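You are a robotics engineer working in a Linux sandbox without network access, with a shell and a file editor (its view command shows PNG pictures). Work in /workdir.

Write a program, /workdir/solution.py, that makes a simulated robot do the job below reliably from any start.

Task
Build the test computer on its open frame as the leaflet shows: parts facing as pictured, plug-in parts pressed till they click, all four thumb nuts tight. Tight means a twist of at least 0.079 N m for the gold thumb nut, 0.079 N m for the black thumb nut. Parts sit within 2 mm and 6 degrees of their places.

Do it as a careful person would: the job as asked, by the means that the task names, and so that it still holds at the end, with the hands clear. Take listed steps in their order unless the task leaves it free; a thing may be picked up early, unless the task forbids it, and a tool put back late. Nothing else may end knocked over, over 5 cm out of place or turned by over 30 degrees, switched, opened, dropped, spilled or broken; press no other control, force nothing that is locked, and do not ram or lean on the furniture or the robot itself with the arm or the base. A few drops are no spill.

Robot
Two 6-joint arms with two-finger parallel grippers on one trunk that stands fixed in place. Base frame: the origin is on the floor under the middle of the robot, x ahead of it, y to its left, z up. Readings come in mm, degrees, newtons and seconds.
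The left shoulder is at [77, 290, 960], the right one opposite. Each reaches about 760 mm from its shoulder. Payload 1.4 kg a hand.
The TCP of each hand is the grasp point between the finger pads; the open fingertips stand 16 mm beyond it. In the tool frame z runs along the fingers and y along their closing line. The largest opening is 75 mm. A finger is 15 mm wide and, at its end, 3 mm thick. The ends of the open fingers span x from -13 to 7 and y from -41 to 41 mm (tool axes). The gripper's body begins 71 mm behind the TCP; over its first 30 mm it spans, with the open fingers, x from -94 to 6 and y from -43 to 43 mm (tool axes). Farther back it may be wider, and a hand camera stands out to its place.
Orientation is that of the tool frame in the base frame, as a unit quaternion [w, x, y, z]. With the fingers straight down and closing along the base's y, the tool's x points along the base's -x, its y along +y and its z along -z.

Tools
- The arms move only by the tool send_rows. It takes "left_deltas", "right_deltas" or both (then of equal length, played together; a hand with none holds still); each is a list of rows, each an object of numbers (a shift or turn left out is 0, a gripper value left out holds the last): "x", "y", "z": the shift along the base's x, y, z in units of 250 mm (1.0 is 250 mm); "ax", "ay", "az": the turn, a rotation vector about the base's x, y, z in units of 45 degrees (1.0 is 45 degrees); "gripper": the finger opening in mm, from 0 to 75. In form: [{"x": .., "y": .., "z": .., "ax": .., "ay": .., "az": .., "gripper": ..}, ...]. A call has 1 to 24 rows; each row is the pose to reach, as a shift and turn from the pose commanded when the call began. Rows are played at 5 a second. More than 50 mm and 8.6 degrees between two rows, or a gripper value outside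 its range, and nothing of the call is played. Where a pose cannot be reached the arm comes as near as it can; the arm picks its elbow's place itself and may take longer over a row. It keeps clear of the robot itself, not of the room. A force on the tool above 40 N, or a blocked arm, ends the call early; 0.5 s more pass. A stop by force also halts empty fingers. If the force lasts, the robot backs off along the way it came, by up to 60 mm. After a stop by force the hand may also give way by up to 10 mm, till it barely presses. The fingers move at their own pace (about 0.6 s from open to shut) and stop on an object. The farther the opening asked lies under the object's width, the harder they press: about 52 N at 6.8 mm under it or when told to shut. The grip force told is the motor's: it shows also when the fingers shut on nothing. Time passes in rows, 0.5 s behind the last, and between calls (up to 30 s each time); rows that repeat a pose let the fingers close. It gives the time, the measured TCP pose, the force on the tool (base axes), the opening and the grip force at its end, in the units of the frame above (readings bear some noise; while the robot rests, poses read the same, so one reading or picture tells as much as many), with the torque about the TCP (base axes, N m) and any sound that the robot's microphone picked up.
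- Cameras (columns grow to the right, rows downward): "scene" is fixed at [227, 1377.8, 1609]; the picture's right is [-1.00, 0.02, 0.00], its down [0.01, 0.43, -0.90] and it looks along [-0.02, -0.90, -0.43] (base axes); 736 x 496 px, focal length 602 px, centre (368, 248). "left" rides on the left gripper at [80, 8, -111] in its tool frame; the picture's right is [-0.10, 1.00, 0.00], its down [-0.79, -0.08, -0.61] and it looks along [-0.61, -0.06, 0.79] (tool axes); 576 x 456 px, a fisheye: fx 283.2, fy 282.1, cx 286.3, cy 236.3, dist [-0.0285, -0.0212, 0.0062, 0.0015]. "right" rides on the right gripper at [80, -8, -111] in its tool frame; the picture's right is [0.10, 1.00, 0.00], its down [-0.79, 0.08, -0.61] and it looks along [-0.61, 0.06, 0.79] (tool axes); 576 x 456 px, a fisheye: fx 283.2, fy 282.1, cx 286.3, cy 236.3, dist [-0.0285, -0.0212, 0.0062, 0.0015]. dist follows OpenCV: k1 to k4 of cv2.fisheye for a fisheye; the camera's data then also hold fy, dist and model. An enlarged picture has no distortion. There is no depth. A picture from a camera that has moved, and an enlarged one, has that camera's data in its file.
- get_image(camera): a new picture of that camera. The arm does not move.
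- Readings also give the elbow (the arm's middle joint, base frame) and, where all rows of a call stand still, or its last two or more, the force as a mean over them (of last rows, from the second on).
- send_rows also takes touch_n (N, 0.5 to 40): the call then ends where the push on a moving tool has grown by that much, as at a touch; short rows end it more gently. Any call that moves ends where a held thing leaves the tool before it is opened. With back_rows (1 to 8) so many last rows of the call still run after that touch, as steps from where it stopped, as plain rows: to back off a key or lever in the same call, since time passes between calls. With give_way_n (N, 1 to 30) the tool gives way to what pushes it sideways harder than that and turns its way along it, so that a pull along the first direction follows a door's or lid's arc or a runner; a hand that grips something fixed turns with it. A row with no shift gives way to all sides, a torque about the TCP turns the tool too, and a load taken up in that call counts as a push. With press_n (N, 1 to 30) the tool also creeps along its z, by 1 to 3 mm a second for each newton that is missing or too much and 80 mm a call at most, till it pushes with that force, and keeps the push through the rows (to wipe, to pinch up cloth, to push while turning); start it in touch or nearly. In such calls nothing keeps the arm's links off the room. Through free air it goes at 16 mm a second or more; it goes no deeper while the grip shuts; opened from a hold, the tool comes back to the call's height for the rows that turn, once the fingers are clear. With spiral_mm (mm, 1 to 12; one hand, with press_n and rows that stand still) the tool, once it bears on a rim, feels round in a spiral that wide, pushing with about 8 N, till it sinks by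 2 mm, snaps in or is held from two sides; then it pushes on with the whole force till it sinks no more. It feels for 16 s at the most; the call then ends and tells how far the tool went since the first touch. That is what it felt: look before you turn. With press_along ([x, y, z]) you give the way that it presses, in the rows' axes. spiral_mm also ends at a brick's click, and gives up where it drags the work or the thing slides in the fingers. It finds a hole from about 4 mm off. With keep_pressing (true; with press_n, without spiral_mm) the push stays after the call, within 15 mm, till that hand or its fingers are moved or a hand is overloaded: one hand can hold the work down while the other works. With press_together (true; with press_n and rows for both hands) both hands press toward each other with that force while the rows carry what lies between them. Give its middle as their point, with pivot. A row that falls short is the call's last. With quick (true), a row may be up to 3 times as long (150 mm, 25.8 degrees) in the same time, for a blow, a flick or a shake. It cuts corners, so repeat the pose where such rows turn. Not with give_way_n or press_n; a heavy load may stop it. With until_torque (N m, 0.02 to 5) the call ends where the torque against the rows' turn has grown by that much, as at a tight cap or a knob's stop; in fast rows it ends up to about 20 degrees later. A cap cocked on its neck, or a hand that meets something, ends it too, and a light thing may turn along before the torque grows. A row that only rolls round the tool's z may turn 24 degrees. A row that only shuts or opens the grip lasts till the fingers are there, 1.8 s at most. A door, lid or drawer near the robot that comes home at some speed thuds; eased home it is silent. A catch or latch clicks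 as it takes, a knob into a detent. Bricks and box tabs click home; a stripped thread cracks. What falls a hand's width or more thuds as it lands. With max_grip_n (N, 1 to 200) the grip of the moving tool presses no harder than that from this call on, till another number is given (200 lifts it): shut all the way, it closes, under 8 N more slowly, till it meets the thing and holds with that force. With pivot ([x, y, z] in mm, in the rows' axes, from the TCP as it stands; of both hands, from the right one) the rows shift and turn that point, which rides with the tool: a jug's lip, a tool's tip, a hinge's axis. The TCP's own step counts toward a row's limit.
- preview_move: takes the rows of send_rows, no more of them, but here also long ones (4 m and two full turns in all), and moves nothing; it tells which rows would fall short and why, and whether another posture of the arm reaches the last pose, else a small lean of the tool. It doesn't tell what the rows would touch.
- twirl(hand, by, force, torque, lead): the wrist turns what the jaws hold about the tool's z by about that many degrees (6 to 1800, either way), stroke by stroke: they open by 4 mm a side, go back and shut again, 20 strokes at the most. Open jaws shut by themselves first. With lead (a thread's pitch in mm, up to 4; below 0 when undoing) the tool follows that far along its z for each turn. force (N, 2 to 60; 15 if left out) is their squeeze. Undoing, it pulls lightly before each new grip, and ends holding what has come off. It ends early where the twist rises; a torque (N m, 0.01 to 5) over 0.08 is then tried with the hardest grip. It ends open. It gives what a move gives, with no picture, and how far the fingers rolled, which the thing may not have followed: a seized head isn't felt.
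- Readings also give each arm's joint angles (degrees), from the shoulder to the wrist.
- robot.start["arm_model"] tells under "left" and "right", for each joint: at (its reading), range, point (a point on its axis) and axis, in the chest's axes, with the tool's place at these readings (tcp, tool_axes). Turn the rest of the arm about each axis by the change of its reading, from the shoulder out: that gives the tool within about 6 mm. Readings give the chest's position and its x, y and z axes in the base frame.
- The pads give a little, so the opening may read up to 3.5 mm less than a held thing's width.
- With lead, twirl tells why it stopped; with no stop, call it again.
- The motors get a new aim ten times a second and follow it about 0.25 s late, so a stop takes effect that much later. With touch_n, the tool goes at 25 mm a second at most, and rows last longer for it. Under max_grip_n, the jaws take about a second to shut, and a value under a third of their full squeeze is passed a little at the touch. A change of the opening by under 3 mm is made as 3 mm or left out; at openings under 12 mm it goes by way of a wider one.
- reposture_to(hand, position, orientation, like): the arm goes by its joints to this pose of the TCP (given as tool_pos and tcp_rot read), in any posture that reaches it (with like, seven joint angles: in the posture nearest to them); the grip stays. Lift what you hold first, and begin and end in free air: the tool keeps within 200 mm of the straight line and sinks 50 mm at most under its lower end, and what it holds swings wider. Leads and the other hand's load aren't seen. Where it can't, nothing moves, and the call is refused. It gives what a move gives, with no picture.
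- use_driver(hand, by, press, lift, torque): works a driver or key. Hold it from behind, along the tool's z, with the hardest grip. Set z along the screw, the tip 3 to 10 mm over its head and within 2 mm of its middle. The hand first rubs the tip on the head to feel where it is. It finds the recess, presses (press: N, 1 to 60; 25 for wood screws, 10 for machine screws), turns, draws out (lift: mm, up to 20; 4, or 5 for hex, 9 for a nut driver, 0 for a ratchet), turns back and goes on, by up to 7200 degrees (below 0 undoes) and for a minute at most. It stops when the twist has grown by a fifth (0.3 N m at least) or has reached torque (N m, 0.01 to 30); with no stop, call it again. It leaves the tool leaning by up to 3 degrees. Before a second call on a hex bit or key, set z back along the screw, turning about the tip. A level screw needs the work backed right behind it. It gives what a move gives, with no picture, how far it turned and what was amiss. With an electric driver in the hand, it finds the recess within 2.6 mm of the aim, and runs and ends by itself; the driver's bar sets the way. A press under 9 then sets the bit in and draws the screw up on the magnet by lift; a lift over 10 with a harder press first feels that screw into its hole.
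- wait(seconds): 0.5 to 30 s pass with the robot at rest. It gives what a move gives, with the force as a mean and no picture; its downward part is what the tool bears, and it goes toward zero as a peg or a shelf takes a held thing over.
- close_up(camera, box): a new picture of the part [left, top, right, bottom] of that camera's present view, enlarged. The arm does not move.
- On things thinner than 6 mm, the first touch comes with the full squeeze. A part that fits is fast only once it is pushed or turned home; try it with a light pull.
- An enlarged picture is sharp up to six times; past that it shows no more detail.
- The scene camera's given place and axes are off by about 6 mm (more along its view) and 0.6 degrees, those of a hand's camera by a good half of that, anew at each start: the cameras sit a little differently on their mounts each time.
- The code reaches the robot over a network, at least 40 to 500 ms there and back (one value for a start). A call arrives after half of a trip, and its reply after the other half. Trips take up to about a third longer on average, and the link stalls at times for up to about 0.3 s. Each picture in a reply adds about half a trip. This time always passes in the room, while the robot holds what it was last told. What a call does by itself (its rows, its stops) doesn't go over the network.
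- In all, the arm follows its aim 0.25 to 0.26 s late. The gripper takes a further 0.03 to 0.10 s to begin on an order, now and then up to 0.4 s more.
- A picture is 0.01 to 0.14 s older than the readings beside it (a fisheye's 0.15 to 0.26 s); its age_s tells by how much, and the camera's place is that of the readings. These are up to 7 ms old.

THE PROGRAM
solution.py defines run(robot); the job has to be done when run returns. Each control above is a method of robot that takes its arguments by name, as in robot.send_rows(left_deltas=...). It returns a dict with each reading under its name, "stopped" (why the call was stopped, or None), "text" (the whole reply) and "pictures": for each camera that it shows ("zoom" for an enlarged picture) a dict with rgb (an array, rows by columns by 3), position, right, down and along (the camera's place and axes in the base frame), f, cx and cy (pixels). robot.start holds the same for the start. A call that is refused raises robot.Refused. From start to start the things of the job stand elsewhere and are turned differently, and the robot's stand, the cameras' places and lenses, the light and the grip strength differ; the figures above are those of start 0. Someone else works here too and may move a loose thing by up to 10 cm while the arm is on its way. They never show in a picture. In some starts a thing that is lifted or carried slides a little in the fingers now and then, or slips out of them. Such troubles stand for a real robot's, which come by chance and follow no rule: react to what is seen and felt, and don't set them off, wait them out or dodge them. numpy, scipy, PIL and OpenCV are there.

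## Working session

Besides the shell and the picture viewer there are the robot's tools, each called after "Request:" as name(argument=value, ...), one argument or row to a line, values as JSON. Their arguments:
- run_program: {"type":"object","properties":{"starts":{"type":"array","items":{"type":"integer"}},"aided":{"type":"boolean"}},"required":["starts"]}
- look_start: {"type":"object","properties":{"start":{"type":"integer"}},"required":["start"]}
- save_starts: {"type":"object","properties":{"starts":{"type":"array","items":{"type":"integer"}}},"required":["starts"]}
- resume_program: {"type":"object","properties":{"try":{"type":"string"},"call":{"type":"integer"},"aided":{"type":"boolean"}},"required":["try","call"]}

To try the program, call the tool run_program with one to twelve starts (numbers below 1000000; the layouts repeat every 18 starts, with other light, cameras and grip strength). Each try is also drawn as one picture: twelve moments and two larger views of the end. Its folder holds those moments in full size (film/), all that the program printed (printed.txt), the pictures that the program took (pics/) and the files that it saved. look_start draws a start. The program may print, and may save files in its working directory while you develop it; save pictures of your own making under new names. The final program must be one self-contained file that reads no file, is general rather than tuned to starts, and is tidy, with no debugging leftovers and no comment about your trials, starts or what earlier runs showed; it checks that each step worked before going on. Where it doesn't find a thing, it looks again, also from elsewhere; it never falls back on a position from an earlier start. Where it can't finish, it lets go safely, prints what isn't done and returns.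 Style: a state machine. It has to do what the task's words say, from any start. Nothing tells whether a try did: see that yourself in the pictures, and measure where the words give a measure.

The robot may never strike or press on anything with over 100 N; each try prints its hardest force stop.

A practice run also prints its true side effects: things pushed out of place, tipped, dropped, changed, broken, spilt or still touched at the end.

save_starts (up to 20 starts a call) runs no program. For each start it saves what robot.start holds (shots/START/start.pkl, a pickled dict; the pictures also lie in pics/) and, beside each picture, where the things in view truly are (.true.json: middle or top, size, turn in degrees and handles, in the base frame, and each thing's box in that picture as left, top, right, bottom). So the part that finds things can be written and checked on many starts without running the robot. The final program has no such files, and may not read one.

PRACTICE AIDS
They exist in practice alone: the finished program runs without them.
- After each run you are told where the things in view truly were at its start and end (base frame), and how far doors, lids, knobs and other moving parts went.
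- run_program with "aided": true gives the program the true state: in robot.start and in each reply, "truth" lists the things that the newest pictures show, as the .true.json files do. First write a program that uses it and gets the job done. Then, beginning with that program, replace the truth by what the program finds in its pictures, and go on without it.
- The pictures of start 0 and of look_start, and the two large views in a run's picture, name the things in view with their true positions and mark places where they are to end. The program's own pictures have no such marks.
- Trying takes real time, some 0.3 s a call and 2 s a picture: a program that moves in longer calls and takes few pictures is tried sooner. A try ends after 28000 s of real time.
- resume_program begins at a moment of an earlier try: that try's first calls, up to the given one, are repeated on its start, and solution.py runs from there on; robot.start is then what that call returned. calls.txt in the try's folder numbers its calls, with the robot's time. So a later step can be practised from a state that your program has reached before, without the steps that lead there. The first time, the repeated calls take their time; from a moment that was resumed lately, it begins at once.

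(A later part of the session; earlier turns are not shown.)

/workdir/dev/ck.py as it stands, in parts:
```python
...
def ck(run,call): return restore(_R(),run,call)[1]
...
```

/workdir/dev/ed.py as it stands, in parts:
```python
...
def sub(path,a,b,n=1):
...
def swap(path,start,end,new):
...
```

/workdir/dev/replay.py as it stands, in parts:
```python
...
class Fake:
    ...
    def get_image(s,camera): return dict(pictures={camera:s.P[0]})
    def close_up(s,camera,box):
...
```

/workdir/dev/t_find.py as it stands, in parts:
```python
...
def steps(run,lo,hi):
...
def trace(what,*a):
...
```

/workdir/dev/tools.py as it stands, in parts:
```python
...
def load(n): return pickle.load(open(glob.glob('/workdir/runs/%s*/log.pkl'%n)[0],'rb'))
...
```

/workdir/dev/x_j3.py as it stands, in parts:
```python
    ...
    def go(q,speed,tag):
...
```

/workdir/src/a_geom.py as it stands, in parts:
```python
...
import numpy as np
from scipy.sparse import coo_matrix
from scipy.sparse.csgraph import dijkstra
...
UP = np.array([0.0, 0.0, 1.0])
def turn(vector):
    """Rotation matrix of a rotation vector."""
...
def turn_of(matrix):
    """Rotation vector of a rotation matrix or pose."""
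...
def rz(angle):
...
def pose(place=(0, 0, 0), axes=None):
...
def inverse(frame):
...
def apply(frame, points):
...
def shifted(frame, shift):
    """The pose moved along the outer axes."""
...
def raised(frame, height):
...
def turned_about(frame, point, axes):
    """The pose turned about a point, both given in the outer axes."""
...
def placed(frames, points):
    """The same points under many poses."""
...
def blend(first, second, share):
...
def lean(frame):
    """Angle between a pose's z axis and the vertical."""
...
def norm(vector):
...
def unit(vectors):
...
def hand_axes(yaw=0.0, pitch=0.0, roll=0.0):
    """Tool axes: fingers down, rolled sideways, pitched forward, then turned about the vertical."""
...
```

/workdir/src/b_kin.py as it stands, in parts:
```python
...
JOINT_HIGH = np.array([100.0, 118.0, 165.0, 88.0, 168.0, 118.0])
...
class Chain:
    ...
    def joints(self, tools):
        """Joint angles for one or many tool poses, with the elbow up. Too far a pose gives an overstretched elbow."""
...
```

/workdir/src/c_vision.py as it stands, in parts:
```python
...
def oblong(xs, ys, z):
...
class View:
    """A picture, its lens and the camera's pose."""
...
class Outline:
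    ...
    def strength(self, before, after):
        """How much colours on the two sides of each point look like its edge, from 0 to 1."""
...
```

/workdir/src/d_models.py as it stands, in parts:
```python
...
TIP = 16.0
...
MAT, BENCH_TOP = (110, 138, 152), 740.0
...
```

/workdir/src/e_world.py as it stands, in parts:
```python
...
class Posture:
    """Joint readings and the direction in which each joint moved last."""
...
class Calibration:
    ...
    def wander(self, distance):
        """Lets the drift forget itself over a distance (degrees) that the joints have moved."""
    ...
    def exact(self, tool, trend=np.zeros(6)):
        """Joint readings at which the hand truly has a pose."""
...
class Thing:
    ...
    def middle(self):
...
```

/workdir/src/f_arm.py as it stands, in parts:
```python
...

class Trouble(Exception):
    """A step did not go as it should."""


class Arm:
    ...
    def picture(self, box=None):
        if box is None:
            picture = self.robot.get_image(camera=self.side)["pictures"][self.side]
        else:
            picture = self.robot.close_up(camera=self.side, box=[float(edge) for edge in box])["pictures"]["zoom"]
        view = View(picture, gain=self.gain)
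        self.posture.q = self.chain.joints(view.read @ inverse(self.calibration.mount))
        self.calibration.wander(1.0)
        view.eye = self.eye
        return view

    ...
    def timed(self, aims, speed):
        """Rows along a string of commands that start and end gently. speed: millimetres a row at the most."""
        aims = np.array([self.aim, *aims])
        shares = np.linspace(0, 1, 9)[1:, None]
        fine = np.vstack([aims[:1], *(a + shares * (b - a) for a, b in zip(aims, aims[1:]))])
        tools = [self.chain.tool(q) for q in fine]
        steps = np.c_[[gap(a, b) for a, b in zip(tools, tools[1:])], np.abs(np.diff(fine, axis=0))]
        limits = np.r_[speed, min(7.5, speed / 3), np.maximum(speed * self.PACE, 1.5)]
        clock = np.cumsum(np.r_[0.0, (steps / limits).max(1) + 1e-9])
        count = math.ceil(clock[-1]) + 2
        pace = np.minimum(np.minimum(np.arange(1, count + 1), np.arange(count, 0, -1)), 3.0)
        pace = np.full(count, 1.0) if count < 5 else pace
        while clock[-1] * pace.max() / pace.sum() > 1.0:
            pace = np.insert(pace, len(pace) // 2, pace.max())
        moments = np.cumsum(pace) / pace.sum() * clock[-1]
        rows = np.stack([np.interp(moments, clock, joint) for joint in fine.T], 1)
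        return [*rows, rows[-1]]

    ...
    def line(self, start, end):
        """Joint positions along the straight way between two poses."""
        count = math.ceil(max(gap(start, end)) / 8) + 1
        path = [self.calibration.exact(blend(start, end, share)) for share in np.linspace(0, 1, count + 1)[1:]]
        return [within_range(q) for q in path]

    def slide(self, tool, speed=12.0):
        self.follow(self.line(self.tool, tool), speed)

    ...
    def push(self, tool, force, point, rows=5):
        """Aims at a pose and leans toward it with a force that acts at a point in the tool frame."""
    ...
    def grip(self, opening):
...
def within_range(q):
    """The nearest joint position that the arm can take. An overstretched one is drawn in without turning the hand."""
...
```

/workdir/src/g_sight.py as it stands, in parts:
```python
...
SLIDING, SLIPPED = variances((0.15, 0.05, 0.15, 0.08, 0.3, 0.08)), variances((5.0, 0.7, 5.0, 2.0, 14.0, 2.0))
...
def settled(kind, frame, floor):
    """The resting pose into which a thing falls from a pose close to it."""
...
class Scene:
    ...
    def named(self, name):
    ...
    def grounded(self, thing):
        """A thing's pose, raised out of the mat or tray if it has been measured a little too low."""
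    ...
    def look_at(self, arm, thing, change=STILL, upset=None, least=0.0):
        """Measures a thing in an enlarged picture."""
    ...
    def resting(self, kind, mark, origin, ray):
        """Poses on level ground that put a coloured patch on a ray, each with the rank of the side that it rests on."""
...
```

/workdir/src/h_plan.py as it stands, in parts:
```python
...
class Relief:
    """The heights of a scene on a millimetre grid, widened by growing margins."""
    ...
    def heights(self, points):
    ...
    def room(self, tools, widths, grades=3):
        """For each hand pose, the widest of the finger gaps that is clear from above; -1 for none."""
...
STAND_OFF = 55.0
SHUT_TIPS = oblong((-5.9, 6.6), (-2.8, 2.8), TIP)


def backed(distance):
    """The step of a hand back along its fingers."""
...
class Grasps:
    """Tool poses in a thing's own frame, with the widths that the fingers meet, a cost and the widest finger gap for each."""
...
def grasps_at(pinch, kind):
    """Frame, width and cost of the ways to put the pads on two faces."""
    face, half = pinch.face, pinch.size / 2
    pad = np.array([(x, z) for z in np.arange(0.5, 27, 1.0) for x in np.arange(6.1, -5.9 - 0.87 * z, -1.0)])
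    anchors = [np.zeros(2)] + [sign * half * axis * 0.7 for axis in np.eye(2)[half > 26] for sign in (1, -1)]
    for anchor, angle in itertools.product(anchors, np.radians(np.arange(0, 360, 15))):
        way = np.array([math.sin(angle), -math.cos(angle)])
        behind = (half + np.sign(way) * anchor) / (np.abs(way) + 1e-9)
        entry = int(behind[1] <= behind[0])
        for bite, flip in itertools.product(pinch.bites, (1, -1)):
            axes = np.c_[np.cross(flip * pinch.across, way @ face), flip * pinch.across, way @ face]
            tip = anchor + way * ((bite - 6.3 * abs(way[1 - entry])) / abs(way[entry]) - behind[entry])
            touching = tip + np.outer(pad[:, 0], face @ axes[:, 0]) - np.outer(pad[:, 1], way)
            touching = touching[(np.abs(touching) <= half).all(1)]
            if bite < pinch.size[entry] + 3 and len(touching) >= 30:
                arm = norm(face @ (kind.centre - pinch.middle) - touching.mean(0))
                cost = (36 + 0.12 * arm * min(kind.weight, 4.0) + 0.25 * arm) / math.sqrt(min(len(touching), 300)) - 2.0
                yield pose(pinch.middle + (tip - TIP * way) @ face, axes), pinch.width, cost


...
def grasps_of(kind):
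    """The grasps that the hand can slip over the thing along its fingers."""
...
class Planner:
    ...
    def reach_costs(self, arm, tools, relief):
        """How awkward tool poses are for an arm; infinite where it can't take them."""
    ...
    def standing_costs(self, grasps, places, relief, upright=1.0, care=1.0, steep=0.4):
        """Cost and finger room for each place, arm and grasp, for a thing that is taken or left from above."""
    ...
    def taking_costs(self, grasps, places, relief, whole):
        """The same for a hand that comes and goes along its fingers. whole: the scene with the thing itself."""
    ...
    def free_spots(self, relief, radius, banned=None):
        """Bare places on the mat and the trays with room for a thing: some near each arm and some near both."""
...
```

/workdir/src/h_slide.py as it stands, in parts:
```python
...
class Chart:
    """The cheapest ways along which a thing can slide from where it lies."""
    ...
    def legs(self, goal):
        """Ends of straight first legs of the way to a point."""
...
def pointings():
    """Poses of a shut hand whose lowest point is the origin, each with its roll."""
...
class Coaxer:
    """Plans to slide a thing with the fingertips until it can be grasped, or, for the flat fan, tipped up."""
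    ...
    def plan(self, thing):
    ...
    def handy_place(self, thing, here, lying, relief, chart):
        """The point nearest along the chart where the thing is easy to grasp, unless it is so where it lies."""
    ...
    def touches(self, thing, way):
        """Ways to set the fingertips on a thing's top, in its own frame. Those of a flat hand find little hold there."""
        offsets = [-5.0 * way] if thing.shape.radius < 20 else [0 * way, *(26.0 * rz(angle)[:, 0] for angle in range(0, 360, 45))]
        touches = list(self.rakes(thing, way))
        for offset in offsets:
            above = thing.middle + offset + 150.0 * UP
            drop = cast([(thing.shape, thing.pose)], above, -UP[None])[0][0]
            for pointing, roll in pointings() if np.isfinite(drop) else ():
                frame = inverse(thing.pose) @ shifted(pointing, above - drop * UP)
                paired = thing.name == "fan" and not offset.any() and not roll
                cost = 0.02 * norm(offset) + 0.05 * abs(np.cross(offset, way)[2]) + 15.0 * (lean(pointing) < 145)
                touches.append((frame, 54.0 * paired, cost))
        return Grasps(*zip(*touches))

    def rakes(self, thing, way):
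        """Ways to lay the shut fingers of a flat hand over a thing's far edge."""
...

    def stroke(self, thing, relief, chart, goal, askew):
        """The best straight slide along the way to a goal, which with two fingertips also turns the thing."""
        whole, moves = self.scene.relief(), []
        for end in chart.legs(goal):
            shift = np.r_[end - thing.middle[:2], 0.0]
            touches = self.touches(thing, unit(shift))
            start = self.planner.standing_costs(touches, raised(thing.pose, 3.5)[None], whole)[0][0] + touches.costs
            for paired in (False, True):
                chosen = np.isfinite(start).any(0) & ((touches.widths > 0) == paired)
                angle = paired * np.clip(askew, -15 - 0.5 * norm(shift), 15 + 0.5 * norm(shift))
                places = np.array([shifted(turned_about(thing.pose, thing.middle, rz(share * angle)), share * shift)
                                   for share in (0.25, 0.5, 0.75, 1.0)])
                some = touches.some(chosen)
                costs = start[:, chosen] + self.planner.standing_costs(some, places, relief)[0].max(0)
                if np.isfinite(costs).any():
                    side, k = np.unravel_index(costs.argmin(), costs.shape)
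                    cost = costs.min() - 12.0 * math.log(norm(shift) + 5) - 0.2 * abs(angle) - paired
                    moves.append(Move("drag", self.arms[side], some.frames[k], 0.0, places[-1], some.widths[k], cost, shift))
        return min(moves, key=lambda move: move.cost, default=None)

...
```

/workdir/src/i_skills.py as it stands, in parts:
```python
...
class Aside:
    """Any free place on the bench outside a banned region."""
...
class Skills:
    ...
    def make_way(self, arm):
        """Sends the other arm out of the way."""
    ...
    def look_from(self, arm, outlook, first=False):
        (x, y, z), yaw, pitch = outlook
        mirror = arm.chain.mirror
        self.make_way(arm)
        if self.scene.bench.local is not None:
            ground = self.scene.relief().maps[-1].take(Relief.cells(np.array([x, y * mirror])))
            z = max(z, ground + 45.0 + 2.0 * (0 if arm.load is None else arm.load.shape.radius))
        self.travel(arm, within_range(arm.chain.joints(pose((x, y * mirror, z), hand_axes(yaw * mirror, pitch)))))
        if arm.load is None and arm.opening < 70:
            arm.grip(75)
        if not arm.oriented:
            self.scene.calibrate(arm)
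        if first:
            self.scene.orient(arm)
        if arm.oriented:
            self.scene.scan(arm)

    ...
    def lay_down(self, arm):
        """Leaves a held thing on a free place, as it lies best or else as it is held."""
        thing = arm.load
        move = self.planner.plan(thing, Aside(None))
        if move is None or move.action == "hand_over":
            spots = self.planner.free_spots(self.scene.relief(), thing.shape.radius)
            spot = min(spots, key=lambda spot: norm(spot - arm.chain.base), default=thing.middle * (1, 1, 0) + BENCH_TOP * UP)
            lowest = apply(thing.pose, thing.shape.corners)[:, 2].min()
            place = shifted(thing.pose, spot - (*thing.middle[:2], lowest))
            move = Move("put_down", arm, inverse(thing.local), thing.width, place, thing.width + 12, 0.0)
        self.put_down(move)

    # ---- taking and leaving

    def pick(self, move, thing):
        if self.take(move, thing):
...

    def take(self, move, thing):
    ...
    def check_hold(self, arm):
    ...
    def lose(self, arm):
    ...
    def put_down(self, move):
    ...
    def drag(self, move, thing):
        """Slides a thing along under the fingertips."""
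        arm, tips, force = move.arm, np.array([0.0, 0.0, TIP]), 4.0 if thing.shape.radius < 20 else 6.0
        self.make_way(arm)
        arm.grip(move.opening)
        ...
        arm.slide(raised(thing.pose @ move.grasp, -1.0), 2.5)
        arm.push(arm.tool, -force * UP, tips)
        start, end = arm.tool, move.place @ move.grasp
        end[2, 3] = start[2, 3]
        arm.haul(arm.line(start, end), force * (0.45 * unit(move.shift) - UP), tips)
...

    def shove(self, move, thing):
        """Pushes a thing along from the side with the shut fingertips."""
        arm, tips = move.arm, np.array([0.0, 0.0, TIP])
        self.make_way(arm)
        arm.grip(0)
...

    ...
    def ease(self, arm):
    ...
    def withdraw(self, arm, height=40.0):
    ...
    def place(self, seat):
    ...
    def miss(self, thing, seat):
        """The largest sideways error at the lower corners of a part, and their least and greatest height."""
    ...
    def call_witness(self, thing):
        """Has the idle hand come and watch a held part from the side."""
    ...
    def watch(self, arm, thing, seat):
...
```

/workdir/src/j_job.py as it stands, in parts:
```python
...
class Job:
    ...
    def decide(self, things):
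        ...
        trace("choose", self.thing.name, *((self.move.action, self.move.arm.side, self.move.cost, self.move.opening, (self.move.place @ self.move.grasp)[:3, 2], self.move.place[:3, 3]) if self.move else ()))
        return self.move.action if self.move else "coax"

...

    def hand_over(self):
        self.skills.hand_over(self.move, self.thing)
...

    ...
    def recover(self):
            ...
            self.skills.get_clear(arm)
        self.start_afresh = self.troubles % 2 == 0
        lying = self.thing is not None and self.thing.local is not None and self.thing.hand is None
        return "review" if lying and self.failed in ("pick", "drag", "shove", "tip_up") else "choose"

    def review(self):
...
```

```bash
cd /workdir && cat dev/ed.py; cat > /tmp/e1.py <<'E'
exec(open('/workdir/dev/ed.py').read())
# --- arm
sub('f_','''        if box is None:
            picture = self.robot.get_image(camera=self.side)["pictures"][self.side]
        else:
            picture = self.robot.close_up(camera=self.side, box=[float(edge) for edge in box])["pictures"]["zoom"]
        view = View(picture, gain=self.gain)
        self.posture.q = self.chain.joints(view.read @ inverse(self.calibration.mount))
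        self.calibration.wander(1.0)
''','''        """A picture, or an enlarged part of one, taken while the arm is at rest."""
        for _ in range(4):
            if box is None:
                picture = self.robot.get_image(camera=self.side)["pictures"][self.side]
            else:
                picture = self.robot.close_up(camera=self.side, box=[float(edge) for edge in box])["pictures"]["zoom"]
            view, before = View(picture, gain=self.gain), self.posture.q
            self.posture.q = self.chain.joints(view.read @ inverse(self.calibration.mount))
            if np.abs(self.posture.q - before).max() < 0.4:
                break
            trace("swinging", self.posture.q - before)
        self.calibration.wander(1.0)
''')
sub('f_','''        limits = np.r_[speed, min(7.5, speed / 3), np.maximum(speed * self.PACE, 1.5)]
        clock = np.cumsum(np.r_[0.0, (steps / limits).max(1) + 1e-9])
''','''        limits = np.r_[speed, min(7.5, speed / 3), np.maximum(speed * self.PACE, 1.5)]
        stretched = steps[:, 4] / np.interp(fine[1:, 2], (30, 55), (1.1, 5.0))
        clock = np.cumsum(np.r_[0.0, np.maximum((steps / limits).max(1), stretched) + 1e-9])
''')
sub('f_','''"""Rows along a string of commands that start and end gently. speed: millimetres a row at the most."""''',
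 '''"""Rows along a string of commands, of so many millimetres at most, that go gently at the ends and near full stretch."""''')
sub('f_','''        path = [self.calibration.exact(blend(start, end, share)) for share in np.linspace(0, 1, count + 1)[1:]]
        return [within_range(q) for q in path]
''','''        return [self.reaching(blend(start, end, share)) for share in np.linspace(0, 1, count + 1)[1:]]

    def reaching(self, tool):
        """The joint position for a pose. Where the arm is too short, the hand leans out about its own or its load's foot."""
        points = apply(tool, SHUT_TIPS if self.load is None else apply(self.load.local, self.load.shape.corners))
        foot, axis = points[points[:, 2] < points[:, 2].min() + 4.0].mean(0), unit(np.cross(tool[:3, 3] - self.chain.base, UP))
        for angle in np.arange(0, 36, 1.5):
            q = self.calibration.exact(turned_about(tool, foot, turn(angle * axis)))
            if q[2] > 21.0 and q[3] < JOINT_HIGH[3]:
                return within_range(q)
        return within_range(self.calibration.exact(tool))
''')
sub('h_plan','''SHUT_TIPS = oblong((-5.9, 6.6), (-2.8, 2.8), TIP)
''','')
sub('f_','''class Trouble(Exception):''','''SHUT_TIPS = oblong((-5.9, 6.6), (-2.8, 2.8), TIP)


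class Trouble(Exception):''')
sub('h_plan','0.25 * arm) / math.sqrt','0.5 * arm) / math.sqrt')
# --- shed
swap('i_','''        """Leaves a held thing on a free place, as it lies best or else as it is held."""''','''    # ---- taking and leaving''','''        """Leaves a held thing on a free place, if it can be, as it lies best."""
        move = self.planner.plan(arm.load, Aside(None))
        if move is None or move.action == "hand_over":
            self.shed(arm)
        else:
            self.put_down(move)

    def shed(self, arm):
        """Lays down a load that may hang any way from the fingers, along an arc that folds it back."""
        radius, base, relief = arm.load.shape.radius, arm.chain.base, self.scene.relief()
        spots = [spot for share in (1.3, 0.8, 0.3) for spot in self.planner.free_spots(relief, share * radius)
                 if 300 < norm((spot - base)[:2]) < 460]
        if not spots:
            raise Trouble(f"there is no room to lay the {arm.load.name} down")
        way, length = unit((spots[0] - base) * (1, 1, 0)), min(2.0 * radius - 10.0, 120.0)
        start = pose(spots[0] + (TIP + 3.0) * UP - 0.5 * length * way, hand_axes(math.degrees(math.atan2(way[1], way[0])), 0))
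        self.make_way(arm)
        self.withdraw(arm, max(BENCH_TOP + 150.0 + length - arm.tool[2, 3], 0.0))
        self.go(arm, raised(start, 140.0 + length))
        for height in np.linspace(length, 0, math.ceil(length / 10) + 1):
            aim = shifted(start, height * UP + math.sqrt(length ** 2 - height ** 2) * way)
            arm.slide(aim)
            if arm.tool[2, 3] > aim[2, 3] + 16.0:
                break
        self.ease(arm)
        arm.grip(arm.load.width + 25.0)
        self.lose(arm)
        self.withdraw(arm, 60.0)

''')
sub('j_','''        return self.move.action if self.move else "coax"''','''        return self.move.action if self.move else "shed" if held else "coax"''')
sub('j_','''    def hand_over(self):''','''    def shed(self):
        self.skills.shed(next(arm for arm in self.arms if arm.load))
        return "choose"

    def hand_over(self):''')
sub('j_','''        self.start_afresh = self.troubles % 2 == 0
''','''        self.start_afresh = self.troubles % 2 == 0
        if any(arm.load and not self.scene.look_at(arm, arm.load, SLIDING, SLIPPED, 0.33 + 0.12 * self.start_afresh) for arm in self.arms):
            return "shed"
''')
sub('i_','''        self.make_way(arm)
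        self.go(arm, self.place(seat) @ pose((-seat.lee, 0, seat.rim + 16.0)) @ inverse(thing.local))
        self.check_hold(arm)
        if thing.width < 18 and thing.shape.radius > 25:
            self.call_witness(thing)
        self.watch(arm, thing, seat)
''','''        """Brings a held part over its socket and looks at both. One that has landed on a neighbour is moved off it."""
        def over():
            return self.place(seat) @ pose((-seat.lee, 0, seat.rim + 16.0)) @ inverse(thing.local)

        self.make_way(arm)
        self.go(arm, over())
        self.check_hold(arm)
        if thing.width < 18 and thing.shape.radius > 25:
            self.call_witness(thing)
        self.watch(arm, thing, seat)
        if self.miss(thing, seat)[1].min() > seat.rim + 32.0:
            self.withdraw(arm, 10.0)
            arm.slide(raised(over(), (arm.tool - over())[2, 3]), 4.0)
            arm.slide(over(), 6.0)
            self.watch(arm, thing, seat)
''')
# --- drag force
sub('i_','''        arm, tips, force = move.arm, np.array([0.0, 0.0, TIP]), 4.0 if thing.shape.radius < 20 else 6.0
''','''        arm, tips = move.arm, np.array([0.0, 0.0, TIP])
''')
sub('i_','''        arm.push(arm.tool, -force * UP, tips)
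        start, end = arm.tool, move.place @ move.grasp
''','''        force = min(4.0 if thing.shape.radius < 20 else 6.0, 0.47 * arm.strength(arm.posture.q, tips))
        arm.push(arm.tool, -force * UP, tips)
        start, end = arm.tool, move.place @ move.grasp
''')
sub('h_slide','''        touches = list(self.rakes(thing, way))
''','''        touches = [*self.rakes(thing, way), *self.straddles(thing, way)]
''')
sub('h_slide','''    def stroke(self, thing, relief, chart, goal, askew):''','''    def straddles(self, thing, way):
        """Ways for a flat hand to set the pad of its upper finger on a thing's near edge, with the lower one beside it."""
        own = Relief([(thing.shape, thing.pose)])
        for angle in range(0, 360, 20) if thing.shape.radius > 30 else ():
            line = thing.middle + np.outer(np.arange(thing.shape.radius), rz(angle)[:, 0])
            edge = line[own.heights(line) > own.heights(line).max() - 1.5][-1]
            edge[2], offset = own.heights(edge), (edge - thing.middle) * (1, 1, 0)
            for pointing, roll in pointings():
                axes, ahead = pointing[:3, :3], unit(pointing[:3, 2] * (1, 1, 0) + 1e-6 * way)
                if abs(roll) == 90 and lean(pointing) < 140 and ahead @ unit(offset) < -0.6:
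                    tool = pose(edge + 6.0 * ahead - axes @ (0.3, 10.0 * np.sign(axes[2, 1]), TIP), axes)
                    yield inverse(thing.pose) @ tool, 20.0, 3.0 + 0.08 * abs(np.cross(offset, way)[2]) - 0.03 * offset @ way

    def stroke(self, thing, relief, chart, goal, askew):''')
sub('h_slide','((touches.widths > 0) == paired)','((touches.widths > 50) == paired)')
E
python3 /tmp/e1.py && cat > /tmp/t3.py <<'E'
exec(open('/workdir/dev/ck.py').read())
import time
job=ck('052_start26',823); K=job.skills; m=job.move; arm=m.arm; th=arm.load; seat=job.goal
print(job.state,th.name,arm.side)
seat.local=inverse(job.scene.computer.pose)@m.place
t=time.time(); q=within_range(arm.calibration.exact(K.place(seat)@pose((-seat.lee,0,seat.rim+16))@inverse(th.local)))
path=K.planner.way(arm,q); print('time',time.time()-t)
for p in path:
    T=arm.calibration.tool(Posture(p,np.zeros(6)))@th.local; R=inverse(K.place(seat))@T; print(p.round(1),apply(R,th.shape.feet).mean(0).round(1),turn_of(R).round(0))
E
OMP_NUM_THREADS=1 python3 /tmp/t3.py
```

```text
import os
def _path(p):
    return '/workdir/src/'+[f for f in sorted(os.listdir('/workdir/src')) if f.startswith(p)][0] if '/' not in p else p
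def sub(path,a,b,n=1):
    path=_path(path)
    s=open(path).read(); assert s.count(a)>=1,(path,a); assert n==0 or s.count(a)==1,('many',path,a); open(path,'w').write(s.replace(a,b))
def swap(path,start,end,new):
    path=_path(path)
    s=open(path).read(); assert start in s,(path,start); i=s.index(start); j=s.index(end,i+1) if end else len(s); open(path,'w').write(s[:i]+new+s[j:])
deliver fan right
time 0.6838030815124512
[  3.1  54.5  47.5  75.9  74.4 -84.4] [  80.  -241.2  -50.8] [ 0. -0. -1.]
[  3.1  54.6  45.5  77.7  74.4 -84.4] [  79.9 -241.1  -43.6] [ 0. -0. -1.]
[  3.1  54.9  43.4  79.6  74.4 -84.4] [  79.9 -241.1  -36.4] [ 0. -0. -1.]
[  3.1  55.3  41.   81.6  74.4 -84.4] [  79.9 -241.1  -29.2] [ 0. -0. -1.]
[  3.1  55.9  38.2  83.8  74.4 -84.4] [  79.9 -241.1  -22. ] [ 0. -0. -1.]
[  3.1  56.7  35.   86.2  74.4 -84.4] [  79.8 -241.1  -14.8] [ 0. -0. -1.]
[  3.1  52.8  40.7  82.9  74.4 -84.4] [  79.9 -241.    -7.5] [ 0. -2. -1.]
[  3.1  53.6  37.6  85.2  74.4 -84.4] [  79.8 -241.    -0.3] [ 0. -2. -1.]
[  3.1  54.7  33.9  87.9  74.4 -84.4] [  79.8 -241.     6.9] [ 0. -2. -1.]
[  3.   50.8  39.5  84.6  74.4 -84.4] [  79.8 -241.    14.2] [ 0. -3. -1.]
[  3.   51.9  35.8  87.2  74.4 -84.4] [  79.8 -240.9   21.4] [ 0. -3. -1.]
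[  3.   48.4  40.8  84.3  74.4 -84.4] [  79.8 -240.9   28.6] [ 0. -5. -1.]
[  3.   49.4  37.1  86.9  74.4 -84.4] [  79.8 -240.9   35.8] [ 0. -5. -1.]
[  3.   46.1  41.6  84.1  74.4 -84.4] [  79.8 -240.9   43.1] [ 0. -6. -1.]
[  3.   47.2  37.9  86.8  74.4 -84.4] [  79.8 -240.9   50.3] [ 0. -6. -1.]
[  3.   44.1  42.1  84.2  74.3 -84.4] [  79.8 -240.8   57.6] [ 0. -8. -1.]
[  3.   45.3  38.2  86.9  74.3 -84.4] [  79.8 -240.8   64.8] [ 0. -8. -1.]
[  3.   42.3  42.1  84.5  74.3 -84.4] [  79.8 -240.8   72. ] [ 1. -9. -1.]
[  3.   43.6  38.   87.2  74.3 -84.4] [  79.8 -240.8   79.2] [ 1. -9. -1.]
[ 33.3  42.7  39.7  82.2  76.2 -54.5] [-6.1  0.4 78. ] [ 3. -5.  0.]
[ 33.4  45.9  35.1  85.1  76.2 -54.5] [-6.1  0.3 71. ] [ 2. -4.  0.]
[ 33.4  44.5  39.4  82.2  76.2 -54.5] [-6.1  0.3 64. ] [ 2. -4.  0.]
[ 33.4  47.9  34.5  85.2  76.2 -54.5] [-6.1  0.3 57. ] [ 2. -3.  0.]
[ 33.4  46.5  38.8  82.3  76.2 -54.5] [-6.1  0.2 50. ] [ 2. -3.  0.]
[ 33.4  50.2  33.4  85.5  76.3 -54.5] [-6.1  0.2 43. ] [ 1. -1.  0.]
[ 33.4  48.8  37.7  82.7  76.3 -54.4] [-6.1  0.2 36. ] [ 1. -1.  0.]
[ 33.5  52.8  31.7  86.2  76.3 -54.4] [-6.1  0.1 29. ] [-0.  0. -0.]
[ 33.5  51.3  36.1  83.2  76.3 -54.4] [-6.1  0.1 22. ] [-0.  0. -0.]
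[ 33.5  50.3  39.6  80.7  76.3 -54.4] [-6.1  0.1 15. ] [-0.  0. -0.]
[ 33.5  49.6  42.6  78.4  76.3 -54.4] [-6.1  0.   8. ] [-0.  0. -0.]
[ 33.5  49.   45.3  76.3  76.3 -54.4] [-6.  0.  1.] [-0.  0. -0.]
[ 33.5  48.5  47.7  74.4  76.3 -54.4] [-6. -0. -6.] [-0.  0. -0.]
```

```bash
cd /workdir && cat > /tmp/e2.py <<'E'
exec(open('/workdir/dev/ed.py').read())
swap('f_','''        points = apply(tool, SHUT_TIPS if self.load''','''    def slide(self''','''        def leaning(angle):
            return self.calibration.exact(turned_about(tool, foot, turn(angle * axis)))

        def spare(angle):
            q = leaning(angle)
            return min(q[2] - 21.0, JOINT_HIGH[3] - 1.0 - q[3])

        points = apply(tool, SHUT_TIPS if self.load is None else apply(self.load.local, self.load.shape.corners))
        foot, axis = points[points[:, 2] < points[:, 2].min() + 4.0].mean(0), unit(np.cross(tool[:3, 3] - self.chain.base, UP))
        return within_range(leaning(brentq(spare, 0.0, 30.0, xtol=0.02) if spare(0.0) < 0 < spare(30.0) else 0.0))

''')
E
python3 /tmp/e2.py; head -22 src/a_geom.py; sed -i 's/^from scipy.sparse import coo_matrix/from scipy.optimize import brentq\nfrom scipy.sparse import coo_matrix/' src/a_geom.py; OMP_NUM_THREADS=1 python3 /tmp/t3.py | awk 'NR<3||NR%2==0'; sed -n '/def exact/,/def wander/p' src/e_world.py | head -30
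```

```text
import contextlib
import copy
import functools
import itertools
import math
import re

import cv2
import numpy as np
from scipy.sparse import coo_matrix
from scipy.sparse.csgraph import dijkstra
from scipy.spatial import ConvexHull
from scipy.spatial.distance import cdist
from scipy.spatial.transform import Rotation

# ------------------------------------------------------------------ geometry
# Poses are 4x4 matrices, lengths are millimetres and angles are degrees.

UP = np.array([0.0, 0.0, 1.0])


def turn(vector):
deliver fan right
time 0.7920382022857666
[  3.1  54.6  45.5  77.7  74.4 -84.4] [  79.9 -241.1  -43.6] [ 0. -0. -1.]
[  3.1  55.3  41.   81.6  74.4 -84.4] [  79.9 -241.1  -29.2] [ 0. -0. -1.]
[  3.1  56.7  35.   86.2  74.4 -84.4] [  79.8 -241.1  -14.8] [ 0. -0. -1.]
[  3.1  55.1  34.8  87.   74.4 -84.4] [  79.8 -241.    -0.3] [ 0. -1. -1.]
[  3.   52.8  35.7  87.   74.4 -84.4] [  79.8 -241.    14.1] [ 0. -3. -1.]
[  3.   50.6  36.5  87.   74.4 -84.4] [  79.8 -240.9   28.6] [ 0. -4. -1.]
[  3.   48.5  37.2  87.   74.4 -84.4] [  79.8 -240.9   43.1] [ 0. -6. -1.]
[  3.   46.4  37.8  87.   74.4 -84.4] [  79.8 -240.8   57.5] [ 0. -7. -1.]
[  3.   44.4  38.2  87.   74.3 -84.4] [  79.8 -240.8   72. ] [ 0. -9. -1.]
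[ 33.4  46.6  32.2  87.   76.2 -54.5] [-6.2  0.4 78. ] [ 3. -4.  0.]
[ 33.4  48.5  31.8  87.   76.2 -54.5] [-6.2  0.3 64. ] [ 2. -3.  0.]
[ 33.4  50.4  31.3  87.   76.3 -54.5] [-6.2  0.2 50. ] [ 1. -2.  0.]
[ 33.4  52.5  30.7  87.   76.3 -54.5] [-6.1  0.1 36. ] [ 0. -0.  0.]
[ 33.5  51.3  36.1  83.2  76.3 -54.4] [-6.1  0.1 22. ] [-0.  0. -0.]
[ 33.5  49.6  42.6  78.4  76.3 -54.4] [-6.1  0.   8. ] [-0.  0. -0.]
[ 33.5  48.5  47.7  74.4  76.3 -54.4] [-6. -0. -6.] [-0.  0. -0.]
    def exact(self, tool, trend=np.zeros(6)):
        """Joint readings at which the hand truly has a pose."""
        true = q = self.chain.joints(inverse(self.stand()) @ tool)
        for _ in range(3):
            q = true - self.errors(Posture(q, trend))
        return q

    def roughly(self, tools):
        """Joint readings, to about a degree, for many true poses."""
        true = self.chain.joints(inverse(self.stand()) @ tools)
        offsets, scales = self.values[self.JOINTS].reshape(5, 6)[:2]
        q = true - offsets - scales * (true - self.USUAL) / 50
        q[..., 2] = np.minimum(q[..., 2], 19.0 + 4.0 * (true[..., 2] - 14.5))
        return q

    def leeway(self, tools):
        return leeway(self.roughly(tools))


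class Thing:
    """A thing on the bench or in a hand. Its pose is kept in the world, or in the tool frame while it is held."""

    def __init__(self, name, kind, belief):
        self.name, self.kind, self.shape, self.belief = name, kind, kind.shape, belief
        self.local, self.hand, self.width, self.seen, self.last = None, None, 0.0, False, None
        belief.enrol(self, np.zeros((6, 6)))

    @property
    def pose(self):
        return self.local if self.hand is None else self.hand.tool @ self.local
```

```bash
cd /workdir && cat > /tmp/t4.py <<'E'
exec(open('/workdir/dev/ck.py').read())
import time
job=ck('052_start51',953); K=job.skills; S=job.scene; fan=S.named('fan')[0]
for a in job.arms: a.posture.q=a.resting.copy(); a.goal=a.resting.copy()
for i in range(14):
    t=time.time(); m=Coaxer(K.planner).plan(fan)
    if m is None: print('None'); break
    tool=fan.pose@m.grasp if m.action=='drag' else m.place
    q=m.arm.calibration.exact(tool)
    print(m.action,m.arm.side,'open',m.opening,'tilt %.0f'%(180-lean(tool)),'off',(apply(tool,(0,0,TIP))-fan.middle).round(),'shift',m.shift if m.shift is None else m.shift.round(),'to',m.place[:3,3].round(),q.round(),'%.1fs'%(time.time()-t))
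    if m.action!='drag': break
    fan.local=m.place
print('button')
job=ck('052_start51',1042); K=job.skills; S=job.scene; b=S.named('button')[0]; print(b.middle, lean(b.pose), b.pose[:3,2])
C=Coaxer(K.planner); relief,here=S.relief(b),S.grounded(b)
lying=settled(b.kind,here,apply(here,b.shape.corners)[:,2].min()); chart=Chart(b,relief,job.arms)
goal=C.handy_place(b,here,lying,relief,chart); print('goal',goal)
g=grasps_of(b.kind); c=K.planner.taking_costs(g,here[None],relief,relief)[0]+g.costs; print(c.min(), np.isfinite(c).sum())
c=K.planner.taking_costs(g,here[None],relief,S.relief())[0]+g.costs; print(c.min(), np.isfinite(c).sum())
if goal is not None: print(chart.legs(goal), C.stroke(b,relief,chart,goal,0.))
E
OMP_NUM_THREADS=1 python3 /tmp/t4.py; grep -n -A12 "def button_model" src/d_models.py; grep -n -A3 '"button"' src/d_parts.py
```

```text
drag right open 20.0 tilt 45 off [-32. -26.   5.] shift [-21. -38.   0.] to [ 765. -220.  750.] [ 11.  84.  32.  24.  88. -93.] 2.6s
drag right open 20.0 tilt 45 off [-32. -26.   5.] shift [-15. -30.   0.] to [ 750. -250.  750.] [ 11.  76.  48.  17.  98. -83.] 1.8s
drag right open 0.0 tilt 45 off [-16.  19.  15.] shift [-20. -50.   0.] to [ 730. -300.  750.] [ 12.  77.  45.  19.  99. -82.] 1.8s
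drag right open 0.0 tilt 45 off [ 2. 26. 15.] shift [  0. -30.   0.] to [ 730. -330.  750.] [  8.  73.  52.  15.  96. -85.] 1.8s
drag right open 20.0 tilt 45 off [-23. -40.   5.] shift [-15. -45.   0.] to [ 715. -375.  750.] [-14.  77.  45.  22.  71.  68.] 1.8s
drag right open 20.0 tilt 45 off [-32. -27.   5.] shift [-30. -30.   0.] to [ 685. -405.  750.] [-18.  72.  55.  18.  68.  65.] 1.8s
drag right open 0.0 tilt 30 off [-24.  -1.  14.] shift [-45. -15.   0.] to [ 640. -420.  750.] [-13.  64.  62.  30.  92.  91.] 1.8s
drag right open 54.0 tilt 30 off [ 6.  0. 16.] shift [-125.    0.    0.] to [ 515. -420.  750.] [-12.  72.  38.  45.  85. -11.] 2.0s
drag right open 54.0 tilt 0 off [ 0.  0. 13.] shift [-65.   5.   0.] to [ 450. -415.  750.] [ -9.  59.  64.  63.  91. -84.] 2.6s
tip_up right open 0.0 tilt 180 off [-2. 56. 10.] shift None to [ 448. -359.  744.] [ -14.  139.    5. -139.   91.  104.] 0.3s
button
[ 682.51 -108.74  749.73] 179.31208420305256 [-0.01  0.   -1.  ]
goal None
6.830133430243484 1
6.830133430243484 1
119:def button_model():
120-    foot, body = (-7.2, 7.2), (-8, 8)
121-    return Shape([Solid(oblong(foot, foot, 0), oblong(body, body, 0.8), BLACK), box(body, body, (0.8, 17.1), BLACK),
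122-                  rod(0, 0, 12.5, (17.1, 21.1), (46, 108, 60))])
123-
124-
125-def memory_model():
126-    section = [(-3.4, 7), (3.4, 7), (3.4, 31.7), (2.3, 32.8), (-2.3, 32.8), (-3.4, 31.7)]
127-    return Shape([Solid(*(level(section, y)[:, [0, 2, 1]] for y in (-66.3, 66.3)), (94, 72, 140)),
128-                  box((-0.8, 0.8), (-66.5, 66.5), (0, 7), CONTACTS), box((-3.6, 3.6), (34.2, 64.5), (27.8, 32.9), SNOW),
129-                  box((-3.5, 0), (10.1, 51.4), (12.2, 26.6), SNOW)])
130-
131-
110:        "button": Kind(button_model(), BLACK, 0.1, square_pinches(16, (0.8, 17.1)), 4),
111-        "drive": Kind(drive_model(), (70, 126, 130), 0.6, [Pinch((0, 0, 50), ALONG_Y, 7, 70, 100),
112-                                                           Pinch((0, 0, 40), ALONG_X, 70, 7, 50, (6.0,))]),
113-        "card": Kind(card_model(), ((128, 60, 62), BLACK), 1.5, card, crown=(0, 9.5)),
```

```bash
cd /workdir && for r in 049_start23 049_start24 050_start25 051_start27 051_start34 052_start26 052_start51; do echo "== $r"; grep -E "(meas|iden) button" runs/$r/printed.txt | awk '{printf "%s:%s%s %s %s %s | ", $1,substr($2,1,1),$4,$5,$6,$7} END{print ""}' | cut -c1-900; done; grep -n "iden button" runs/052_start51/printed.txt | head -3; sed -n '/^class Kind/,/^def catalogue/p' src/d_parts.py
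```

```text
== 049_start23
026:iok q0.66 s0.71 c0.61 | 144:mok q0.64 s0.69 c0.59 | 156:mok q0.69 s0.74 c0.65 | 257:mok q0.63 s0.68 c0.59 | 267:mok q0.63 s0.75 c0.53 | 
== 049_start24
007:iBAD q0.26 s0.22 c0.31 | 008:iBAD q0.28 s0.22 c0.36 | 013:iBAD q0.33 s0.31 c0.34 | 020:iBAD q0.28 s0.22 c0.36 | 035:iok q0.63 s0.75 c0.53 | 249:mok q0.71 s0.76 c0.66 | 250:mok q0.62 s0.62 c0.61 | 251:mok q0.66 s0.70 c0.63 | 252:mok q0.46 s0.45 c0.47 | 253:mok q0.50 s0.64 c0.39 | 254:mok q0.75 s0.85 c0.66 | 255:mok q0.64 s0.82 c0.50 | 257:mok q0.64 s0.66 c0.61 | 259:mok q0.63 s0.61 c0.65 | 261:mok q0.71 s0.71 c0.71 | 
== 050_start25
031:iok q0.65 s0.65 c0.65 | 035:mok q0.63 s0.73 c0.55 | 187:mok q0.54 s0.65 c0.45 | 253:mok q0.60 s0.74 c0.49 | 347:mok q0.65 s0.61 c0.70 | 348:mok q0.47 s0.44 c0.49 | 349:mok q0.55 s0.54 c0.56 | 350:mok q0.71 s0.83 c0.60 | 351:mok q0.67 s0.81 c0.55 | 353:mok q0.71 s0.75 c0.67 | 355:mok q0.56 s0.51 c0.63 | 357:mok q0.77 s0.77 c0.77 | 
== 051_start27
007:iBAD q0.17 s0.14 c0.20 | 008:iok q0.73 s0.81 c0.66 | 040:mok q0.65 s0.72 c0.58 | 041:mok q0.61 s0.67 c0.56 | 042:mok q0.61 s0.66 c0.57 | 043:mBAD q0.02 s0.01 c0.04 | 044:mBAD q0.01 s0.01 c0.02 | 046:iok q0.68 s0.69 c0.67 | 047:mok q0.68 s0.74 c0.63 | 048:mok q0.43 s0.42 c0.44 | 049:mok q0.61 s0.64 c0.58 | 295:mok q0.73 s0.84 c0.63 | 296:mok q0.68 s0.81 c0.57 | 298:mok q0.67 s0.73 c0.61 | 300:mok q0.60 s0.63 c0.57 | 302:mok q0.67 s0.74 c0.60 | 
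== 051_start34
008:iok q0.71 s0.80 c0.64 | 039:mok q0.63 s0.62 c0.63 | 040:mok q0.51 s0.45 c0.57 | 041:mok q0.65 s0.61 c0.70 | 275:mok q0.57 s0.77 c0.42 | 276:mBAD q0.00 s0.00 c0.00 | 277:iBAD q0.24 s0.24 c0.25 | 278:iBAD q0.14 s0.07 c0.28 | 
== 052_start26
006:iok q0.63 s0.73 c0.55 | 030:mok q0.66 s0.79 c0.54 | 046:mok q0.71 s0.80 c0.64 | 047:mBAD q0.02 s0.01 c0.06 | 048:mBAD q0.01 s0.00 c0.03 | 049:iok q0.72 s0.78 c0.66 | 050:mok q0.55 s0.59 c0.51 | 051:mok q0.45 s0.49 c0.40 | 052:mok q0.56 s0.67 c0.47 | 123:mok q0.70 s0.83 c0.59 | 250:mok q0.76 s0.84 c0.70 | 251:mok q0.70 s0.82 c0.60 | 253:mok q0.73 s0.78 c0.68 | 255:mok q0.67 s0.68 c0.67 | 257:mok q0.78 s0.83 c0.74 | 
== 052_start51
008:iBAD q0.27 s0.26 c0.28 | 009:iBAD q0.25 s0.16 c0.39 | 017:iBAD q0.48 s0.53 c0.44 | 018:iBAD q0.28 s0.20 c0.39 | 034:iok q0.60 s0.72 c0.49 | 302:mok q0.51 s0.68 c0.39 | 309:mok q0.55 s0.70 c0.43 | 312:mok q0.49 s0.70 c0.35 | 316:mok q0.53 s0.71 c0.39 | 319:mok q0.54 s0.70 c0.42 | 320:mok q0.40 s0.40 c0.40 | 321:mok q0.50 s0.59 c0.42 | 326:mok q0.55 s0.64 c0.48 | 333:mok q0.59 s0.70 c0.50 | 337:mok q0.48 s0.56 c0.41 | 
16:008 iden button        BAD q0.27 s0.26 c0.28 n141 su3.0 tw[-2.8  3.9 -0.8 -0.1 -0.1 -3.5] @[516.9 354.  759.1]
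23:009 iden button        BAD q0.25 s0.16 c0.39 n212 su1.5 tw[ 1.4 -2.6 -0.5  0.   0.  -0.1] @[496.4 288.7 743.5]
60:017 iden button        BAD q0.48 s0.53 c0.44 n122 su2.5 tw[ -2.1   0.1  -1.1   0.1   0.  -20.2] @[ 686.5 -197.5  746.9]
class Kind:
    """A sort of thing: its shape, telling colours, weight in newtons, how often it repeats round z and where to press it."""

    def __init__(self, shape, colours, weight, pinches=(), repeats=1, centre=None, rests=None, crown=(0, 0)):
        self.shape, self.weight, self.pinches, self.repeats = shape, weight, pinches, repeats
        self.marks = [Mark(shape, colour) for colour in np.reshape(colours, (-1, 3)).astype(float)]
        self.centre = shape.middle if centre is None else np.array(centre, float)
        self.rests = rests or self.find_rests()
        above = np.array([(*crown, 150.0)]) + [(x, y, 0) for x in (-3, 0, 3) for y in (-3, 0, 3)]
        self.crown = np.array([*crown, 150 - min(150, *(shape.cast(point, -UP[None])[0][0] for point in above))])

    def skin(self):
        """Points on its outside, for checking that it is carried clear."""
        hull = ConvexHull(self.shape.corners)
        sides = self.shape.corners[np.vstack([hull.simplices[:, :2], hull.simplices[:, 1:], hull.simplices[:, ::2]])]
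        points = np.vstack([self.shape.corners[hull.vertices], points_along(sides, 6.0)[0]])
        return points[spaced(points, range(len(points)), 9.0, 400)]

    def stands(self):
        """The poses in which it may be left. A small thing may also be left leaning, to fall onto its foot."""
        turns = [pose(axes=rz(angle)) for angle in range(0, 360, 360 // min(self.repeats, 4))]
        stands = [rest @ each for rest in self.rests for each in ([pose()] if rest[2, 2] > 0.99 else turns) if rest[2, 2] > -0.9]
        leaning = [pose(axes=turn(21.0 * rz(angle)[:, 0])) for angle in range(0, 360, 90) if self.shape.radius < 20]
        return stands, [raised(frame, -apply(frame, self.shape.corners)[:, 2].min()) for frame in leaning]

    def find_rests(self):
        """The poses in which it lies firmly on a level top, upright ones first."""
        hull = ConvexHull(self.shape.corners)
        rests, seen = [], []
        for plane in sorted(hull.equations, key=lambda plane: plane[2]):
            down = plane[:3]
            key = np.r_[down[2], math.hypot(*down[:2]) * np.exp(1j * self.repeats * math.atan2(down[1], down[0]))]
            if any(np.abs(key - other).max() < 0.1 for other in seen):
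                continue
            hinge = np.cross(down, -UP) if abs(down[2]) < 0.9999 else np.array([1.0, 0.0, 0.0])
            rest = pose(axes=turn(unit(hinge) * math.degrees(math.acos(np.clip(-down[2], -1, 1)))))
            centre, corners = apply(rest, self.centre), apply(rest, self.shape.corners)
            floor = corners[:, 2].min()
            foot = cv2.convexHull(corners[corners[:, 2] < floor + 0.1, :2].astype(np.float32))
            if cv2.pointPolygonTest(foot, tuple(centre[:2]), True) > 0.09 * (centre[2] - floor):
                seen.append(key)
                rests.append(shifted(rest, (-centre[0], -centre[1], -floor)))
        return rests


ALONG_X, ALONG_Y = (1, 0, 0), (0, 1, 0)


def square_pinches(width, zs):
    return [Pinch((0, 0, sum(zs) / 2), across, width, width, zs[1] - zs[0]) for across in (ALONG_X, ALONG_Y)]


def nut_kind(colour):
    pinches = [Pinch((0, 0, 6.8), rz(angle)[:, 0], 13.5, 13.5, 13.5, (7.0, 10.0)) for angle in range(0, 180, 15)]
    return Kind(nut_model(colour), colour, 0.1, pinches, 16)


def catalogue():
```

```bash
cd /workdir && cat > /tmp/t5.py <<'E'
exec(open('/workdir/dev/ck.py').read())
job=ck('052_start51',953); K=job.skills; S=job.scene; fan=S.named('fan')[0]; P=K.planner; C=Coaxer(P); arm=job.arms[1]
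for t in S.placed(): print(t.name,t.middle.round(),apply(t.pose,t.shape.corners).max(0).round())
for xy,way in (((750,-250),(-.37,-.93,0)),((730,-300),(0,-1,0))):
    fan.local=shifted(fan.local,np.r_[xy-fan.middle[:2],0]); way=np.array(way)
    g=Grasps(*zip(*C.straddles(fan,way))); T=raised(fan.pose,3.5)@g.frames
    for name,rel in (('whole',S.relief()),('own',Relief([(fan.shape,fan.pose)],S.bare)),('others',S.relief(fan))):
        r=np.isfinite(P.reach_costs(arm,T,rel)); room=rel.room(T,g.widths)>=0
        print(xy,name,len(T),'reach',r.sum(),'room',room.sum(),'both',(r&room).sum())
    c=P.standing_costs(g,raised(fan.pose,3.5)[None],S.relief())[0][0]; print(np.sort(c.ravel())[:5])
E
OMP_NUM_THREADS=1 python3 /tmp/t5.py; grep -n "FINGER_LEVELS =" -A3 src/*.py; sed -n '/^def hand_body/,/^def /p' src/d_models.py
```

```text
memory [366. -27. 784.] [381.  40. 818.]
drive [ 556. -273.  794.] [ 591. -269.  844.]
card [ 575. -330.  783.] [ 647. -320.  821.]
fan [ 786. -182.  750.] [ 842. -126.  763.]
frame [427.  45. 809.] [538. 175. 878.]
button [ 685. -197.  751.] [ 696. -186.  761.]
(750, -250) whole 414 reach 134 room 46 both 2
(750, -250) own 414 reach 137 room 166 both 62
(750, -250) others 414 reach 134 room 77 both 4
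[3.16 4.77  inf  inf  inf]
(730, -300) whole 414 reach 154 room 66 both 3
(730, -300) own 414 reach 155 room 170 both 56
(730, -300) others 414 reach 154 room 112 both 4
[4.93 5.7  8.57  inf  inf]
src/d_models.py:8:FINGER_LEVELS = ((TIP, -5.9, 0.1, 2.8), (-11.3, -29.7, 0.9, 7.6), (-52.0, -65.4, 3.5, 24.5))
src/d_models.py-9-
src/d_models.py-10-
src/d_models.py-11-def hand_body():
def hand_body():
    """Gripper body, wrist and camera in the tool frame."""
    return [box((-94, 7), (-43, 43), (-101, -62), None, sharp=False),
            rod(-44, 0, 60, (-200, -86), None, sides=8, sharp=False),
            box((-20, 75), (-12, 12), (-150, -125), None, sharp=False),
            box((-18, 18), (-20, 20), (-25, -1), None, pose((80, 0, -111), ry(-37)), sharp=False)]


@functools.lru_cache(maxsize=64)
def hand_shape(opening):
```

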